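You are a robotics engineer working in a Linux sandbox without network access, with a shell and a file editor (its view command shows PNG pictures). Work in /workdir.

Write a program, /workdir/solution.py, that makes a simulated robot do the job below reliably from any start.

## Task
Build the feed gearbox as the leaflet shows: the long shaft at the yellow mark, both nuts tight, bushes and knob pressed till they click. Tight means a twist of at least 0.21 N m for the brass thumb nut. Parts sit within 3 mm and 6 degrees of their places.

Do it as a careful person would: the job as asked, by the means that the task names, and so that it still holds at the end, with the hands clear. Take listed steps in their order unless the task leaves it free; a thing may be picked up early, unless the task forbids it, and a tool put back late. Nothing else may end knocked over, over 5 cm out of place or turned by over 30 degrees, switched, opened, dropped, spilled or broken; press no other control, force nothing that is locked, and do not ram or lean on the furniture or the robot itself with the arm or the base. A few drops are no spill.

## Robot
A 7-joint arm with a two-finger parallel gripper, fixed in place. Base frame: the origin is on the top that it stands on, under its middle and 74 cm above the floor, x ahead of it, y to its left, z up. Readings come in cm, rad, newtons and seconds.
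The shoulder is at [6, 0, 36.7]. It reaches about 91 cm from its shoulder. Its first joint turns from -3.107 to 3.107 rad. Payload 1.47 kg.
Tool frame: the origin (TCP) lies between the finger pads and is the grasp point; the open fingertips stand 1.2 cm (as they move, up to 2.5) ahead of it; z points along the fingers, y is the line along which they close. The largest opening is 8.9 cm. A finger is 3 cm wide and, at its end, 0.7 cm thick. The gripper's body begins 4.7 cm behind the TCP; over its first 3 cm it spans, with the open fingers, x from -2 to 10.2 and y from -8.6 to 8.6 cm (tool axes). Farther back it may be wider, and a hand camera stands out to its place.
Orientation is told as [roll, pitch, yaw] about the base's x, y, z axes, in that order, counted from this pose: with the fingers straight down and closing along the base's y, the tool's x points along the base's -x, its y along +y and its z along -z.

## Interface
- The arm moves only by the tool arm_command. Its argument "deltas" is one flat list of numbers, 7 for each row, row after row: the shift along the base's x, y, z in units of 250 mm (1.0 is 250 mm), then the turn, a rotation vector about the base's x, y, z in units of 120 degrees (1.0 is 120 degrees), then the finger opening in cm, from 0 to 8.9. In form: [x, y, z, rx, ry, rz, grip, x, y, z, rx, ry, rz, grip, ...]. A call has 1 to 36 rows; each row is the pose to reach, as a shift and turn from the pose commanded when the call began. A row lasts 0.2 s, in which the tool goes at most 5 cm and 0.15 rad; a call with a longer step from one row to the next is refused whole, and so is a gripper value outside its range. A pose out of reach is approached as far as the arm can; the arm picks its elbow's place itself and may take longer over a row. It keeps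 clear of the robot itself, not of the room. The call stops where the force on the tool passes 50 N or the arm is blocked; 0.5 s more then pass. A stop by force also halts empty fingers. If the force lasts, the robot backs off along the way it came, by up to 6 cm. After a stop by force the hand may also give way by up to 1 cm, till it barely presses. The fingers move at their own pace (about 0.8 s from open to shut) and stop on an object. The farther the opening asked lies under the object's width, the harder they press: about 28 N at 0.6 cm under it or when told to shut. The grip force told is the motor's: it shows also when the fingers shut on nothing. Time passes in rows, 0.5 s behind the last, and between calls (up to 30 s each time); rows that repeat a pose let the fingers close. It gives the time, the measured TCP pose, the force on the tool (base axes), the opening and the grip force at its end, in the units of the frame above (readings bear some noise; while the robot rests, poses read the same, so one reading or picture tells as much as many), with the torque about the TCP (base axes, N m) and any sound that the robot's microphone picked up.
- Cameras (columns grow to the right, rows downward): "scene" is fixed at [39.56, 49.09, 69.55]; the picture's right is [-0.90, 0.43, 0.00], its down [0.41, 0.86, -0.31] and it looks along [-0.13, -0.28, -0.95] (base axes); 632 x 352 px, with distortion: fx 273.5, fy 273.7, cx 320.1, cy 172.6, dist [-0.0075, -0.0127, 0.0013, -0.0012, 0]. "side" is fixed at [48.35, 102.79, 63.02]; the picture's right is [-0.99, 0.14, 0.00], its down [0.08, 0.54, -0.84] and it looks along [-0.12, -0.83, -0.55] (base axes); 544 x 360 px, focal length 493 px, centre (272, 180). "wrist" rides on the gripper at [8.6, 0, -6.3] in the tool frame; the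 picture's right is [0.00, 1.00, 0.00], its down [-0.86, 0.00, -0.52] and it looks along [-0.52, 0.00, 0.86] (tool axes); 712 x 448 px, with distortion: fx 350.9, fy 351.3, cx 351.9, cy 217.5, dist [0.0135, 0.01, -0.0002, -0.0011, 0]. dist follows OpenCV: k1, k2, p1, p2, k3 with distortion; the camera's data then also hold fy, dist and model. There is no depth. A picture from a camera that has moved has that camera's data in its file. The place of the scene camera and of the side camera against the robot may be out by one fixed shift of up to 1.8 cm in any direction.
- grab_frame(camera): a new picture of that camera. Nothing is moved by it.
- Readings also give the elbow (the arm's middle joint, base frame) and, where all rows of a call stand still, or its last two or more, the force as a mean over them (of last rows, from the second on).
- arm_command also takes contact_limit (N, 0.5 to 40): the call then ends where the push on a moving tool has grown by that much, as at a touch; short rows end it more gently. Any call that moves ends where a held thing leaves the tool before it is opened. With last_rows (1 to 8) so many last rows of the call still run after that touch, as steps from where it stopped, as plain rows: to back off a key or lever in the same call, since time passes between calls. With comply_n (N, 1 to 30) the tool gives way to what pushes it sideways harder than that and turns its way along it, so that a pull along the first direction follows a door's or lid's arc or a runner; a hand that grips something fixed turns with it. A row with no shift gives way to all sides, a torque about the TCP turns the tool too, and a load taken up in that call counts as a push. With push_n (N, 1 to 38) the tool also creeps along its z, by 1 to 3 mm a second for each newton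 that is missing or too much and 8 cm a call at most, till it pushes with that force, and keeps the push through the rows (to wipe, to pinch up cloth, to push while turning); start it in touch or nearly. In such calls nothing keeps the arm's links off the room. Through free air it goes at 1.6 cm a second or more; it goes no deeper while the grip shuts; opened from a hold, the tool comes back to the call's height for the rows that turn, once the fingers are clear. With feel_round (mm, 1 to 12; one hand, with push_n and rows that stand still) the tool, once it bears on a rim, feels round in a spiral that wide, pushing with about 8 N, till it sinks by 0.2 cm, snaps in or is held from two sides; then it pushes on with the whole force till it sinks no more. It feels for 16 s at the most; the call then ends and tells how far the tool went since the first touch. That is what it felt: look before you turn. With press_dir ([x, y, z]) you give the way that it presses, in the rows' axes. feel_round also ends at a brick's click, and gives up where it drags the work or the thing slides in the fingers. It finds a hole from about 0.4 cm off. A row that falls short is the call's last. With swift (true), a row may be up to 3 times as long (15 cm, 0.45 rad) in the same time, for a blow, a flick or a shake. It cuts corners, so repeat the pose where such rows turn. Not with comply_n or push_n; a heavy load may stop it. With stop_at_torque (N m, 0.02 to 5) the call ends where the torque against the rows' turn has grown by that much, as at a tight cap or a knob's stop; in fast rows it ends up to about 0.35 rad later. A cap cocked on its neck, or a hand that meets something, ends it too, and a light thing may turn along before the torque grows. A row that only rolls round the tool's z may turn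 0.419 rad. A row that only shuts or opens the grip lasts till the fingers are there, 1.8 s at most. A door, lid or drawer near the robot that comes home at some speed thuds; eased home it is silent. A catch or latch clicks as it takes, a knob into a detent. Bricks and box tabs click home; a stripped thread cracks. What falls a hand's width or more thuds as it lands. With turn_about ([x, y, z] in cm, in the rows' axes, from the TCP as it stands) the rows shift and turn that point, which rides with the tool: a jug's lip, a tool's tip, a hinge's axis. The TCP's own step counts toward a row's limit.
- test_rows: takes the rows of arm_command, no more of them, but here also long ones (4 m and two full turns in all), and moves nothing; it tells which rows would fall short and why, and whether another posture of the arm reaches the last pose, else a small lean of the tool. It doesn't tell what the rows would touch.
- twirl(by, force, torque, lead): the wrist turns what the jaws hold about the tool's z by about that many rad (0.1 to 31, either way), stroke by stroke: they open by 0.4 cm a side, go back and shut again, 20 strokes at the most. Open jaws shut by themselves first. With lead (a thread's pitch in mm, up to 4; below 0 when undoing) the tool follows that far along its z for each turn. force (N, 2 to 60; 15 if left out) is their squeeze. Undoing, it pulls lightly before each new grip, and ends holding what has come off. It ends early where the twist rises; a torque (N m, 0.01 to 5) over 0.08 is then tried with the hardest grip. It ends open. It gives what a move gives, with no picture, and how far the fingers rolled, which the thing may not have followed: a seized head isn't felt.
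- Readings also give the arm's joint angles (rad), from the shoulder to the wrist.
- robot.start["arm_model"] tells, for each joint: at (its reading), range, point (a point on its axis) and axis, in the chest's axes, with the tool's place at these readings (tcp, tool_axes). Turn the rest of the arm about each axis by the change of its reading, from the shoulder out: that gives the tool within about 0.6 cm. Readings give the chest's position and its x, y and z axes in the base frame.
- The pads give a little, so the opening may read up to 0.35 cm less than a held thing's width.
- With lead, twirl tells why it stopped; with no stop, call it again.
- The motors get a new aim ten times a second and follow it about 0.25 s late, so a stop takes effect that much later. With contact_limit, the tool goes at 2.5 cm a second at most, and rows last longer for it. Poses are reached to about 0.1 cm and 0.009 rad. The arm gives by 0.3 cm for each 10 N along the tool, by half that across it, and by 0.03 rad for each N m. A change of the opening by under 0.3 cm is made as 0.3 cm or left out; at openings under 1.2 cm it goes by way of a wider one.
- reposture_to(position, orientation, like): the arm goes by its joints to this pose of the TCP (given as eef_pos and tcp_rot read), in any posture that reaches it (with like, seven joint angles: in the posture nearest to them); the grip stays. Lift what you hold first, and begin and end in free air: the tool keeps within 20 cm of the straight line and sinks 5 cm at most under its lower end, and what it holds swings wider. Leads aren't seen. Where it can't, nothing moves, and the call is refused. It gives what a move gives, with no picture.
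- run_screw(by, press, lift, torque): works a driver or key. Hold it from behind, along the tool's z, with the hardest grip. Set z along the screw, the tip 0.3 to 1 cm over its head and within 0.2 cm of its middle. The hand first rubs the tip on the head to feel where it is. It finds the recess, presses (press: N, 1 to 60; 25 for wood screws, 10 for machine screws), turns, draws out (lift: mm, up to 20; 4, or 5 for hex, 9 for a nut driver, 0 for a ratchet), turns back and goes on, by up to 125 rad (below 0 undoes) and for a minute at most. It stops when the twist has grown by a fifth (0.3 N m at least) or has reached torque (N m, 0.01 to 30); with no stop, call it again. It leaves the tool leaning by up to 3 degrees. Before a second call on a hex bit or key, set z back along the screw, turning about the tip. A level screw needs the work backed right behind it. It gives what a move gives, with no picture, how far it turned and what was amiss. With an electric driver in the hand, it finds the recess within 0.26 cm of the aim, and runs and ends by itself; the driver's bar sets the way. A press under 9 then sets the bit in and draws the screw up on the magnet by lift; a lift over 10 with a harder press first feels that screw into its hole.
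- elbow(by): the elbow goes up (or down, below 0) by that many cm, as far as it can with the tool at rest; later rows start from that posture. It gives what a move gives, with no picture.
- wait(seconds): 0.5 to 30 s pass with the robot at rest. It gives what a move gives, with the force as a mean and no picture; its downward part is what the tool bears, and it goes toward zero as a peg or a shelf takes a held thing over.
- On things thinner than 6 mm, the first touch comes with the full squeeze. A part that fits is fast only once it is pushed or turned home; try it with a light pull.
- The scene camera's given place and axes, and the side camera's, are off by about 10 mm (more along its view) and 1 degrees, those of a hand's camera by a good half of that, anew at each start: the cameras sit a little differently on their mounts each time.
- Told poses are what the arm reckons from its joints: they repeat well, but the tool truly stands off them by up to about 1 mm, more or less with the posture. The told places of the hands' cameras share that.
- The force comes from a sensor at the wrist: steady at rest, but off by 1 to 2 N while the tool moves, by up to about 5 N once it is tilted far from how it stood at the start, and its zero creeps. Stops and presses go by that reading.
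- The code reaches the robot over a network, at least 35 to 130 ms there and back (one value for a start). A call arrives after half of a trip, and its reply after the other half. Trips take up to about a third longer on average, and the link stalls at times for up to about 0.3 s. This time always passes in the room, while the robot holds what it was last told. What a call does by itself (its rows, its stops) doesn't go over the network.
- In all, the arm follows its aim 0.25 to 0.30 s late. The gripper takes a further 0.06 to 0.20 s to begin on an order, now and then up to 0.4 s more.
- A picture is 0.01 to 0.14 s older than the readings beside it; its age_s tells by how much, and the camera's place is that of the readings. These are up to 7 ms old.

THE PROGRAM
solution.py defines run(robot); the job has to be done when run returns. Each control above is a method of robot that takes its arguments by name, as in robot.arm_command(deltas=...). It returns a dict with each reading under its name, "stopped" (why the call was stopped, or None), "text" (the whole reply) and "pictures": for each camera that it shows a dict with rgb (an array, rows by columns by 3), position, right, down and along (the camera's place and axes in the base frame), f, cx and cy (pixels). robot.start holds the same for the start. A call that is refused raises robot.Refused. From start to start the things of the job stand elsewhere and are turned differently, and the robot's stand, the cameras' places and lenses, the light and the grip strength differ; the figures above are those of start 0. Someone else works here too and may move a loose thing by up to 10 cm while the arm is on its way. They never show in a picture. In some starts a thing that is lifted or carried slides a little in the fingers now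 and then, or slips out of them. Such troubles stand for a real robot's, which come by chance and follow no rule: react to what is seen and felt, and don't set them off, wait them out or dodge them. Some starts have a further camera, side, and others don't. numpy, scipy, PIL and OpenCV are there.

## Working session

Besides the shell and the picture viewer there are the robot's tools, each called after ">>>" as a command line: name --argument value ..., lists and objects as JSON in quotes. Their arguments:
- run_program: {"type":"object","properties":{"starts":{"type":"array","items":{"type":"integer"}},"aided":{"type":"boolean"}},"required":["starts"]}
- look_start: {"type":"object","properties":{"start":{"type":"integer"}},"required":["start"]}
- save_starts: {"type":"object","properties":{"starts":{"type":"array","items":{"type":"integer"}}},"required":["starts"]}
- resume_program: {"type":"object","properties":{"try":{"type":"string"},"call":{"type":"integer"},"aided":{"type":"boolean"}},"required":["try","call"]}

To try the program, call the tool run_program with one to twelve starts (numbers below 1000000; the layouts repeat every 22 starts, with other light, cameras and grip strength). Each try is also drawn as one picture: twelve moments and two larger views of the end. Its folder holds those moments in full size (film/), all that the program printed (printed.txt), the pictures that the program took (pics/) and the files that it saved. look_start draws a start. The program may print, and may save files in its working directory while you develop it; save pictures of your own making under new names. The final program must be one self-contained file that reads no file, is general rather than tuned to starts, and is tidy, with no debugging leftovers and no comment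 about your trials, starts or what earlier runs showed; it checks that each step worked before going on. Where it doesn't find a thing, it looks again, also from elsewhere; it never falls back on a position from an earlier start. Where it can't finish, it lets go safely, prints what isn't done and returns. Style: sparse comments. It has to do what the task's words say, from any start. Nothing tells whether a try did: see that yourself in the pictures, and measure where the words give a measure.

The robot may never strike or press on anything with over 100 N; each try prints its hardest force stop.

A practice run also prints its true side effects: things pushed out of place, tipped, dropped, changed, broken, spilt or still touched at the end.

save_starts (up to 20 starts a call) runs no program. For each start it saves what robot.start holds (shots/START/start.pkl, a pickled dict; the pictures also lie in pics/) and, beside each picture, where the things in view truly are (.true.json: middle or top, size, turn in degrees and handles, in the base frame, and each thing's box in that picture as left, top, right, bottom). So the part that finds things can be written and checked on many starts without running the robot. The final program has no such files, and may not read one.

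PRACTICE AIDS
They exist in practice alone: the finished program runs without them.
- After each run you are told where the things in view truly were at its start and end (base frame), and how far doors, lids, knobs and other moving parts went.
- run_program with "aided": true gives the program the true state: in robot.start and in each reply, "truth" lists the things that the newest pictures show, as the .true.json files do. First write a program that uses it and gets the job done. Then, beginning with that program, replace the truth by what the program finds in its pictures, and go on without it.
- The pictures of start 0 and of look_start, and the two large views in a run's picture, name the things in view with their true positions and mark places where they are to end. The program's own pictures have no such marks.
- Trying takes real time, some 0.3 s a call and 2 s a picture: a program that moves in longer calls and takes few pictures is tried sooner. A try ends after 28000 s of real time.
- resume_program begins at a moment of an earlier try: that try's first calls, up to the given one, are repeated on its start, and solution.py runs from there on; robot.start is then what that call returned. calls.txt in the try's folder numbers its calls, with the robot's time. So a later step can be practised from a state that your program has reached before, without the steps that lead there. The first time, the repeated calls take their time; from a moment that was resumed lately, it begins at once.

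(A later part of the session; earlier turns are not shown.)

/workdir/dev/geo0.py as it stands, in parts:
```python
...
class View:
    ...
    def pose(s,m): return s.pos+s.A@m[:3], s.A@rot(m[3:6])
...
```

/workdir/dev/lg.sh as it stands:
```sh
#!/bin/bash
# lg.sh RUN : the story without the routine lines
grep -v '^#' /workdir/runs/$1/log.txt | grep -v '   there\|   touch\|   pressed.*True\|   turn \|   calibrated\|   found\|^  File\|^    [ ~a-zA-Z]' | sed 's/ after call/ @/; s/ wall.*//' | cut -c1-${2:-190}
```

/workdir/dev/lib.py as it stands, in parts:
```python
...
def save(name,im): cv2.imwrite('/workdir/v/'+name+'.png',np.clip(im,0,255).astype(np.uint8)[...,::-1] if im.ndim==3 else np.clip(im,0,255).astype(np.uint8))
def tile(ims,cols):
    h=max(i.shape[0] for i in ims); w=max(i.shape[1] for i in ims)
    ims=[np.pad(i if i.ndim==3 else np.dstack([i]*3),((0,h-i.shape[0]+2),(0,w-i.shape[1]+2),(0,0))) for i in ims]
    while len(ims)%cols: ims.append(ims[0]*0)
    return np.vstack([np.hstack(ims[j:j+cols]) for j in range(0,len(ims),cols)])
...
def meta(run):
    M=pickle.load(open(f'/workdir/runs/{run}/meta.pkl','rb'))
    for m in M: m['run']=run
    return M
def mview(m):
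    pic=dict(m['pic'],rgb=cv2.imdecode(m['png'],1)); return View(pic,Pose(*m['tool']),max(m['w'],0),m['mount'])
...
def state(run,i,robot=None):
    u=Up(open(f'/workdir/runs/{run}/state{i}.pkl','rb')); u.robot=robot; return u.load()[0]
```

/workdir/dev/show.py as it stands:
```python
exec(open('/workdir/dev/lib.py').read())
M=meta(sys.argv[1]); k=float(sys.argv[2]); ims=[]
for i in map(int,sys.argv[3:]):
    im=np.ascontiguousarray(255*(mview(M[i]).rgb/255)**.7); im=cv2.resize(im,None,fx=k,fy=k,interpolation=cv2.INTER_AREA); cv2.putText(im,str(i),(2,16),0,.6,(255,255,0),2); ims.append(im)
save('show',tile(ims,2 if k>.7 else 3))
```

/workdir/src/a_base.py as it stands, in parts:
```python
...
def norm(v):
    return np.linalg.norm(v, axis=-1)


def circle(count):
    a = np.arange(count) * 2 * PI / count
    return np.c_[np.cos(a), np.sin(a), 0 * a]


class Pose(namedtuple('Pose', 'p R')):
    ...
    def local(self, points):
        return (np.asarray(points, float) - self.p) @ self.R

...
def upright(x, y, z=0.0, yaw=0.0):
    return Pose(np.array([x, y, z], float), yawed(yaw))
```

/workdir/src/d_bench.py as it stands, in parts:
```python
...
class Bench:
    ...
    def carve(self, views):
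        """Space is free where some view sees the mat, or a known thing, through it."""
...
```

```bash
cd /workdir && cat dev/dry.py; cat dev/idt.py; for s in 23 25 26 28; do echo "== $s"; dev/lg.sh 021_start$s 170 | grep -v '   locate\|   plan\|   hold 0.0[08] 0.00'; done
```

```text
exec(open('/workdir/dev/lib.py').read())
import os
class Fake:
    class Refused(Exception): pass
    def __init__(s,start): s.start=start; s.n=0; s.jumps=0; s.bad=[]; s.span=0
    def out(s,pose,q,w):
        s.n+=1
        return dict(eef_pos=pose.p.tolist(),tcp_rot=Rotation.from_matrix(pose.R@TOOL_DOWN).as_euler('xyz').tolist(),gripper_width=w,stopped=None,text='heard: snap',**{'joint angles':q})
    def reposture_to(s,position,orientation,like):
        s.jumps+=1
        return s.out(Pose(np.array(position),Rotation.from_euler('xyz',orientation).as_matrix()@TOOL_DOWN),like,s.arm.width)
    def arm_command(s,deltas,**k):
        d=np.array(deltas[-7:]); a=s.arm.aim; pose=Pose(a.p+25*d[:3],rot(d[3:6]*120*DEG)@a.R)
        q=s.arm.kinematics.solve(pose)
        if q is None: s.bad.append(pose.p.round().tolist()); q=s.arm.state['joint angles']
        w=d[6]
        if s.span and abs(w-max(s.span-0.8,0))<1e-6: w=s.span
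        return s.out(pose,list(q),w)
Arm.look=lambda s:None
_p=Hand.pick
def _pick(self,part,grasp):
    self.arm.robot.span=grasp.grip.width; _p(self,part,grasp)
Hand.pick=_pick
Bench.locate=lambda *a:None
face_flat=lambda k,p,v:p
Hand.has_swivelled=lambda *a:False
Job.confirm=lambda *a:None
def _t(self): self.hand.held=None; self.hand.let_go()
Job.tighten=_t
Job.search=lambda *a:None
def _id(self,spot,kinds): return 1,self.bench.settle(kinds[0],upright(*spot[:2]))
Job.examine=_id
Job.survey=lambda *a:None
def make(s):
    rb=Fake(pickle.load(open(f'shots/{s%22}/start.pkl','rb')))
    f=f'dev/dry{s}.pkl'
    J=Job(rb); rb.arm=J.arm
    if not os.path.exists(f):
        V,sh,H=loadcal(s); W=V[4:]+V[:1]; b=Bench(H)
        F=[Part(KINDS[n],Pose(p,R)) for n,p,R in pickle.load(open(f'dev/bench{s}.pkl','rb'))]
        b.fixtures=[p for p in F if p.kind in(RACK,STRIP)]; b.parts=[p for p in F if p not in b.fixtures]
        R=[p for p in F if p.kind is RACK][0]
        b.parts+=[Part(k,R.pose@upright(x,0,.6)) for x,k in((0,LONG_SHAFT),(-4.8,SHORT_SHAFT),(4.8,SHORT_SHAFT))]
        R=[p for p in F if p.kind is STRIP][0]
        b.parts+=[Part(WASHER,R.pose@upright(x,0,1.9)) for x in(-5.5,0,5.5)]
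        b.carve(W)
        pickle.dump((tuple(H),[(p.kind.name,*p.pose) for p in b.fixtures+b.parts],b.heights,b.mat,b.top),open(f,'wb'))
    H,P,heights,mat,top=pickle.load(open(f,'rb')); b=J.hand.bench=Bench(Pose(*H)); b.set_heights(heights); b.mat,b.top=mat,top
    P=[Part(KINDS[n],Pose(p,R)) for n,p,R in P]; b.fixtures,b.parts=P[:2],P[2:]
    J.parkings=[]
    J.arm.aim=Pose(np.array([40,20,30.]),tool_axes(PI+.5)); J.arm.state=rb.out(J.arm.aim,J.arm.kinematics.solve(J.arm.aim),8.9)
    return J,rb
def note(*a):
    if a[0]=='TROUBLE': print(f'[{a[1]}]',end=' ')
    if a[0]=='grasp' and abs(a[4])>10: print(a[1],a[2][:2].round(),f't{a[4]:.0f}',end='; ')
    if a[0]=='sink' and a[1]==0: print('PARK',end='; ')
if __name__=='__main__':
  for s in [int(x) for x in sys.argv[1:]] or S:
    J,rb=make(s); t0=time.time(); print(s,end=': ')
    try:
        for st in STEPS: J.do(st)
    except Trouble as e: print('FAILED',e,end=' ')
    print('calls',rb.n,'jumps',rb.jumps,'bad',rb.bad,round(time.time()-t0),'s',flush=True)
exec(open('/workdir/dev/cases.py').read().split("if __name__")[0])
C=pickle.load(open('/workdir/dev/cases.pkl','rb'))
def one(i):
    c=C[i]; t0=time.time(); bench=case_bench(c); kind=KINDS[c['kind']]; V=[mview(m) for m in c['views']]; spot=c['spot']
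    score,part=bench.identify(spot,[kind],V); t=c['true']; pose=part and part.pose
    err=f"err {norm(pose(kind.middle)-t['centre']):.1f} tilt {math.degrees(math.acos(np.clip(pose.R[2,2],-1,1))):.0f}/{t['tilt']} far {c['far']:.1f}" if t and pose else f"MISS far {c['far']:.1f}" if t else 'none'
    return f"{i} {c['kind']} {c['old']}>{score:.2f} {err} {time.time()-t0:.0f}s"
if __name__=='__main__':
    import multiprocessing as mp
    cv2.setNumThreads(1)
    with mp.Pool(2) as P:
        for l in P.imap(one,[int(x) for x in sys.argv[1:]] or range(len(C))): print(l,end=' | ',flush=True)
== 23
   surveyed 8 0
==== step 0 bush @ 41
   grasp bush [54.08, 26.22, 4.14] -160.00 0.00 3.50 0.67 2.40
   sink 1.05 1.11 [4.04, -0.02]
==== step 1 bush @ 70
   grasp bush [68.62, 32.93, 4.21] 130.00 8.00 3.50 0.66 2.40
   TROUBLE the bush is not where it was
   spots [[30.0, -19.1, 1.1], [30.2, -19.8, 0.6]] ['bush']
   identify [30.02, -19.08, 1.14] [('bush', 1.31)]
   stray bush [74.65, 29.94, 0.0] 0.00 -0.00
   grasp bush [74.38, 29.93, 4.24] 10.00 -24.00 3.50 0.61 2.40
   sink 0.00 0.02 [5.07, -10.05]
   parked bush 0.00 -24.01
   identify [5.0, -10.0, 1.14] [('bush', 1.28)]
   stray bush [50.48, 18.62, 0.0] 0.00 -0.00
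   grasp bush [50.51, 18.64, 4.14] -160.00 0.00 3.50 0.67 2.40
   sink 1.05 1.10 [0.022, 0.009]
==== step 2 bush @ 187
   grasp bush [76.76, 36.85, 3.54] -160.00 40.00 3.50 0.51 2.40
   sink 0.00 -0.01 [5.02, -10.03]
   parked bush 0.00 39.99
   identify [5.0, -10.0, 1.14] [('bush', 1.31)]
   stray bush [50.55, 18.66, 0.0] 0.00 -0.00
   grasp bush [50.54, 18.67, 4.14] -160.00 0.00 3.50 0.67 2.40
   sink 1.05 1.12 [-3.99, -0.0]
==== step 3 long shaft @ 248
   grasp long shaft [62.18, 33.2, 6.33] -165.07 0.00 2.20 1.50 1.10
   PRACTICE DROP long shaft [62.19, 33.23, 16.92] 9.13 12.35
   TROUBLE the long shaft slipped out of the fingers
   spots [[23.6, -2.4, 0.6]] ['long shaft']
   identify [23.63, -2.4, 0.6] [('long shaft', 0.86)]
   stray long shaft [59.1, 32.93, 0.58] 90.00 0.00
== 25
   surveyed 10 0
==== step 0 bush @ 48
   grasp bush [52.64, 37.61, 4.14] -140.00 0.00 3.50 0.67 2.40
   sink 1.05 1.12 [4.02, 0.03]
==== step 1 bush @ 78
   grasp bush [63.12, 41.3, 4.14] 160.00 0.00 3.50 0.67 2.40
   TROUBLE the bush is not where it was
   spots [[28.2, 5.1, 1.1], [28.2, 5.0, 0.6]] ['bush']
   identify [28.16, 5.08, 1.14] [('bush', 1.3)]
   stray bush [59.71, 49.14, 0.0] 0.00 0.00
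   grasp bush [59.98, 49.34, 4.21] -150.00 8.00 3.50 0.66 2.40
   PRACTICE DROP bush [59.75, 49.18, 13.63] 5.95 5.69
   TROUBLE the bush slipped out of the fingers
   spots [[33.3, 3.4, 0.6]] ['bush']
   identify [33.31, 3.36, 0.6] [('bush', 0.97)]
   stray bush [64.5, 51.81, 2.27] 180.00 0.00
   grasp bush [64.29, 50.46, 3.42] 80.00 -32.00 2.62 0.85 1.52
   sink 1.40 1.41 [4.89, 9.97]
   parked bush 96.00 52.09
   identify [6.0, 10.0, 1.28] [('bush', 0.9)]
   stray bush [39.68, 35.72, 0.72] 75.33 0.00
   grasp bush [41.14, 37.43, 3.5] -131.48 -24.00 3.50 0.53 2.40
   sink 0.15 0.01 [-0.18, -9.91]
   parked bush 12.00 39.32
   identify [0.0, -10.0, 1.27] [('bush', 1.3)]
   stray bush [50.24, 18.51, 0.0] 0.00 -0.00
   grasp bush [50.27, 18.54, 4.14] -160.00 0.00 3.50 0.67 2.40
   sink 1.05 1.11 [0.035, 0.031]
== 26
   surveyed 8 0
==== step 0 bush @ 41
   grasp bush [65.62, -1.04, 4.14] 180.00 0.00 3.50 0.67 2.40
   sink 1.05 1.12 [4.06, 0.0]
==== step 1 bush @ 70
   grasp bush [69.61, -5.43, 4.14] 180.00 0.00 3.50 0.67 2.40
   sink 1.05 1.14 [0.044, 0.011]
==== step 2 bush @ 99
   grasp bush [85.28, -10.89, 4.18] 170.00 32.00 3.50 0.57 2.40
   sink 0.00 0.05 [4.06, -9.99]
   parked bush 0.00 31.91
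   identify [4.0, -10.0, 1.14] [('bush', 1.36)]
   stray bush [53.1, -17.52, 0.0] 0.00 -0.00
   grasp bush [53.11, -17.5, 4.14] 160.00 0.00 3.50 0.67 2.40
   sink 1.05 2.43 [-3.95, -0.01]
   sink 1.05 2.55 [-4.14, 0.02]
   sink 1.05 1.57 [-3.89, -0.02]
   sink 1.05 1.72 [-3.9, -0.03]
   sink 1.05 1.75 [-3.89, -0.05]
   sink 1.05 1.76 [-3.9, -0.05]
   sink 1.05 1.77 [-3.88, -0.06]
   TROUBLE the bush does not go into its place
   sink 0.00 0.03 [4.05, 16.01]
   parked bush 0.00 0.11
   identify [4.0, 16.0, 1.13] [('bush', 1.31)]
   stray bush [52.92, 8.39, 0.0] 0.00 -0.00
   grasp bush [52.94, 8.43, 4.14] -170.00 0.00 3.50 0.67 2.40
   sink 1.05 1.11 [-3.94, -0.01]
==== step 3 long shaft @ 245
   grasp long shaft [72.52, -15.5, 6.33] 150.07 0.00 2.20 1.50 1.10
   sink 1.02 1.00 [3.99, -0.01]
   is_at long shaft 0.45 0.20
==== step 4 short shaft @ 268
   grasp short shaft [67.75, -15.52, 6.33] 149.98 0.00 2.20 1.50 1.10
   PRACTICE DROP short shaft [67.77, -15.52, 15.9] 4.56 11.45
   TROUBLE the short shaft slipped out of the fingers
   spots [[18.6, -7.9, 2.8], [23.4, -7.9, 2.8], [20.9, -14.0, 0.6]] ['short shaft']
== 28
   surveyed 8 0
==== step 0 bush @ 42
   grasp bush [52.41, 34.11, 4.14] -170.00 0.00 3.50 0.67 2.40
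   PRACTICE DROP bush [52.48, 34.13, 13.63] 7.09 3.60
   TROUBLE the bush slipped out of the fingers
   spots [[12.9, -10.9, 0.6]] ['bush']
   identify [12.89, -10.9, 0.6] [('bush', 1.3)]
   stray bush [56.76, 30.73, 2.27] 180.00 0.00
   grasp bush [55.49, 30.0, 3.38] -150.00 57.00 2.62 0.70 1.52
   TROUBLE the bush slipped out of the fingers
   spots [[1.5, -17.8, 0.6]] ['bush']
   identify [1.48, -17.79, 0.6] [('bush', 1.13)]
   stray bush [52.73, 17.01, 0.72] 75.49 0.00
   grasp bush [47.31, 51.29, 4.14] -130.00 0.00 3.50 0.67 2.40
   sink 1.05 1.14 [4.07, 0.0]
==== step 1 bush @ 187
   grasp bush [71.5, 44.1, 4.24] -150.00 24.00 3.50 0.61 2.40
   sink 0.00 0.07 [0.07, -9.97]
   parked bush 0.00 24.12
   identify [-0.0, -10.0, 1.14] [('bush', 1.36)]
   stray bush [46.94, 22.3, 0.0] 0.00 -0.00
   grasp bush [46.93, 22.32, 4.14] -150.00 0.00 3.50 0.67 2.40
   sink 1.05 1.14 [0.054, -0.023]
==== step 2 bush @ 249
   shove [4.8, -16.5, 2.6] [1.8, -16.9, 2.6]
   TROUBLE the bush had to be pushed clear
   spots [[-0.3, -18.1, 0.6]] ['bush']
```

```bash
cd /workdir && sed -n '/==== step 2/,/==== step 3/p' runs/021_start26/log.txt | awk '/parked/{n++} n==1' | cut -c1-170 | sed -n '14,70p'
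```

```text
#128 look 23
#129 repo  t238 p[52.43, -20.84, 14.63] yaw79.4 F[-0.3, -0.2, 0.2] Tz0.0 w0.0 q-0.4 0.4 0.0 2.1 -0.0 0.7 1.3 
#130 arm_  t239 p[52.44, -20.82, 14.61] yaw79.5 F[-0.4, -0.2, 0.2] Tz0.0 w0.0 q 
#131 look 24
   identify [4.0, -10.0, 1.14] [('bush', 1.36)]
   stray bush [53.1, -17.52, 0.0] 0.00 -0.00
#132 repo  t252 p[49.7, -16.27, 15.71] yaw159.6 F[0.0, -0.2, 0.7] Tz-0.03 w0.0 q-0.3 0.2 -0.1 2.7 -0.1 -0.2 0.1 
#133 arm_  t253 p[49.75, -16.29, 15.69] yaw159.7 F[0.0, -0.4, 0.4] Tz-0.01 w0.0 q 
#134 look 25
   locate bush [0.01, 0.015, 0.0] 0.00 0.80
   plan 1.42
   grasp bush [53.11, -17.5, 4.14] 160.00 0.00 3.50 0.67 2.40
#135 repo  t257 p[53.08, -17.51, 16.66] yaw160.0 F[-0.4, 0.0, 0.2] Tz-0.01 w0.0 q-0.4 0.3 -0.0 2.1 0.0 0.7 -0.0 
#136 arm_  t259 p[53.06, -17.48, 16.65] yaw160.0 F[-0.1, -0.7, 0.2] Tz-0.01 w3.48 q 
#137 arm_ {'contact_limit': 6} t264 p[53.08, -17.48, 6.01] yaw160.0 F[-0.1, -0.3, 0.3] Tz0.0 w3.48 q 
#138 arm_  t265 p[53.09, -17.48, 6.02] yaw160.0 F[-0.1, -0.2, 0.4] Tz0.0 w3.48 q 
#139 look 26
   locate bush [0.02, -0.05, 0.0] 0.00 0.63
#140 arm_  t266 p[53.15, -17.55, 6.01] yaw160.0 F[0.0, -0.1, 0.1] Tz0.0 w3.48 q 
#141 arm_ {'contact_limit': 4} t268 p[53.15, -17.55, 4.16] yaw160.0 F[-0.3, -0.5, 0.8] Tz0.0 w3.48 q 
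#142 arm_  t270 p[53.14, -17.54, 4.15] yaw160.0 F[-0.4, -0.4, 0.8] Tz0.0 w2.41 q 
#143 arm_ {'contact_limit': 14} t272 p[53.12, -17.62, 6.02] yaw160.0 F[0.0, -0.5, -0.2] Tz-0.01 w2.41 q 
#144 arm_  t273 p[53.12, -17.5, 16.69] yaw160.0 F[-0.1, 0.0, -0.3] Tz0.0 w2.41 q 
#145 repo  t276 p[45.06, -7.51, 16.61] yaw164.7 F[0.0, -0.5, 0.1] Tz-0.01 w2.41 q-0.2 0.1 0.1 2.5 -0.0 0.6 0.1 
#146 arm_  t277 p[45.06, -7.51, 16.61] yaw164.7 F[-0.1, -0.4, 0.1] Tz-0.01 w2.41 q 
#147 look 27
   hold 0.00 0.00 0.00 0.54
#148 arm_ {'contact_limit': 8} t281 p[45.1, -7.57, 7.43] yaw165.2 F[-0.3, -0.3, 0.1] Tz0.01 w2.41 q 
#149 arm_ {'contact_limit': 3} t283 p[45.11, -7.55, 6.67] yaw165.2 F[-0.1, 0.1, 0.1] Tz0.0 w2.41 q stopped in row 6: TOUCH
#150 arm_ {'contact_limit': 6} t284 p[45.08, -7.53, 6.58] yaw165.1 F[0.0, -0.3, -0.3] Tz0.0 w2.41 q stopped in row 3: TOUCH
   sink 1.05 2.43 [-3.95, -0.01]
#151 arm_ {'contact_limit': 6} t286 p[45.02, -7.43, 6.79] yaw164.6 F[0.0, -0.4, -0.1] Tz-0.01 w2.41 q 
#152 arm_ {'contact_limit': 6} t287 p[44.89, -7.43, 6.81] yaw164.7 F[0.0, -0.7, -0.2] Tz-0.01 w2.41 q 
#153 arm_ {'contact_limit': 3} t289 p[44.87, -7.46, 6.73] yaw164.7 F[0.1, -0.1, 0.6] Tz0.0 w2.41 q stopped in row 3: TOUCH
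#154 arm_ {'contact_limit': 6} t290 p[44.93, -7.48, 6.7] yaw164.7 F[-0.4, -0.2, 0.5] Tz0.0 w2.41 q stopped in row 3: TOUCH
   sink 1.05 2.55 [-4.14, 0.02]
#155 arm_ {'contact_limit': 6} t291 p[44.77, -7.43, 6.9] yaw165.2 F[0.1, -0.3, -0.2] Tz-0.01 w2.41 q 
#156 arm_ {'contact_limit': 6} t292 p[45.1, -7.5, 6.89] yaw165.2 F[-0.5, -0.4, 0.2] Tz0.0 w2.41 q 
#157 arm_ {'contact_limit': 3} t295 p[45.15, -7.54, 5.77] yaw165.2 F[-0.3, -0.7, 0.8] Tz0.0 w2.41 q stopped in row 8: TOUCH
#158 arm_ {'contact_limit': 6} t296 p[45.14, -7.54, 5.72] yaw165.2 F[0.0, -0.9, 0.1] Tz0.0 w2.41 q stopped in row 3: TOUCH
   sink 1.05 1.57 [-3.89, -0.02]
#159 arm_ {'contact_limit': 6} t297 p[45.17, -7.56, 5.74] yaw165.1 F[-2.5, -0.7, -3.8] Tz0.01 w2.41 q 
#160 arm_ {'contact_limit': 6} t298 p[45.16, -7.57, 5.92] yaw165.1 F[-1.2, -0.4, -0.7] Tz0.0 w2.41 q 
#161 arm_ {'contact_limit': 3} t299 p[45.16, -7.57, 5.9] yaw165.1 F[-0.5, -0.4, -0.1] Tz0.0 w2.41 q stopped in row 3: TOUCH
#162 arm_ {'contact_limit': 6} t300 p[45.16, -7.57, 5.87] yaw165.1 F[-0.4, -0.3, 0.2] Tz0.0 w2.41 q stopped in row 3: TOUCH
   sink 1.05 1.72 [-3.9, -0.03]
#163 arm_ {'contact_limit': 6} t302 p[45.15, -7.52, 6.08] yaw164.6 F[-0.1, -0.2, -0.2] Tz-0.01 w2.41 q 
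#164 arm_ {'contact_limit': 6} t303 p[45.17, -7.54, 6.01] yaw164.6 F[-2.7, 0.2, -0.1] Tz-0.01 w2.41 q 
#165 arm_ {'contact_limit': 3} t304 p[45.17, -7.56, 5.91] yaw164.6 F[-2.0, -1.2, -1.8] Tz0.0 w2.41 q stopped in row 3: TOUCH
#166 arm_ {'contact_limit': 6} t305 p[45.18, -7.55, 5.9] yaw164.8 F[-3.4, -0.8, 0.9] Tz-0.02 w2.41 q stopped in row 3: TOUCH
   sink 1.05 1.75 [-3.89, -0.05]
#167 arm_ {'contact_limit': 6} t306 p[45.18, -7.56, 5.91] yaw165.2 F[-6.3, -0.7, -1.1] Tz-0.02 w2.41 q 
#168 arm_ {'contact_limit': 6} t307 p[45.16, -7.57, 5.94] yaw165.4 F[-3.9, 0.8, -1.3] Tz0.0 w2.41 q 
#169 arm_ {'contact_limit': 3} t308 p[45.18, -7.56, 5.94] yaw165.4 F[-4.8, 0.1, 1.6] Tz-0.01 w2.41 q stopped in row 3: TOUCH
#170 arm_ {'contact_limit': 6} t309 p[45.17, -7.56, 5.91] yaw165.2 F[-4.6, -0.1, 2.1] Tz-0.02 w2.41 q stopped in row 3: TOUCH
   sink 1.05 1.76 [-3.9, -0.05]
#171 arm_ {'contact_limit': 6} t311 p[45.15, -7.57, 5.92] yaw165.0 F[-4.5, 2.0, -1.4] Tz-0.01 w2.41 q 
```

```bash
cd /workdir && cat > dev/t1.py <<'E'
exec(open('/workdir/dev/lib.py').read())
run='021_start29'; M=meta(run); J=state(run,0); b=J.bench
def pic(b):
    im=cv2.applyColorMap(np.uint8(np.clip(b.heights*12,0,255)),cv2.COLORMAP_JET)[...,::-1].copy(); im[b.heights==0]=0; im[(b.heights==0)&b.mat]=(40,80,40)
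    im=cv2.resize(im.transpose(1,0,2)[::-1],None,fx=6,fy=6,interpolation=cv2.INTER_NEAREST).copy()
    for p in b.parts:
        x,y,_=b.housing.local(p.pose.p); cv2.circle(im,(int((x+50.5)*6),int((36.5-y)*6)),5,(255,255,255),1)
    return im
ims=[pic(b)]
p=min(b.parts,key=lambda p:norm(p.pose.p-[56.6,30,0])); p.pose=upright(63.42,23.02)
print([(i,m['call']) for i,m in enumerate(M[:32])])
V=[mview(m) for m in M[17:27]]
b.carve(V); ims.append(pic(b))
for i in (1,2,3): ims.append(pic(state(run,i).bench))
save('t',tile(ims,3))
E
python dev/t1.py; python dev/show.py 021_start29 0.6 17 18 19 20 21 22 23 24 25 26 1 2
```

```text
[(0, 5), (1, 8), (2, 11), (3, 14), (4, 17), (5, 21), (6, 24), (7, 27), (8, 30), (9, 33), (10, 36), (11, 39), (12, 42), (13, 45), (14, 48), (15, 51), (16, 56), (17, 68), (18, 71), (19, 74), (20, 77), (21, 80), (22, 83), (23, 86), (24, 89), (25, 92), (26, 95), (27, 98), (28, 101), (29, 104), (30, 107), (31, 124)]
```

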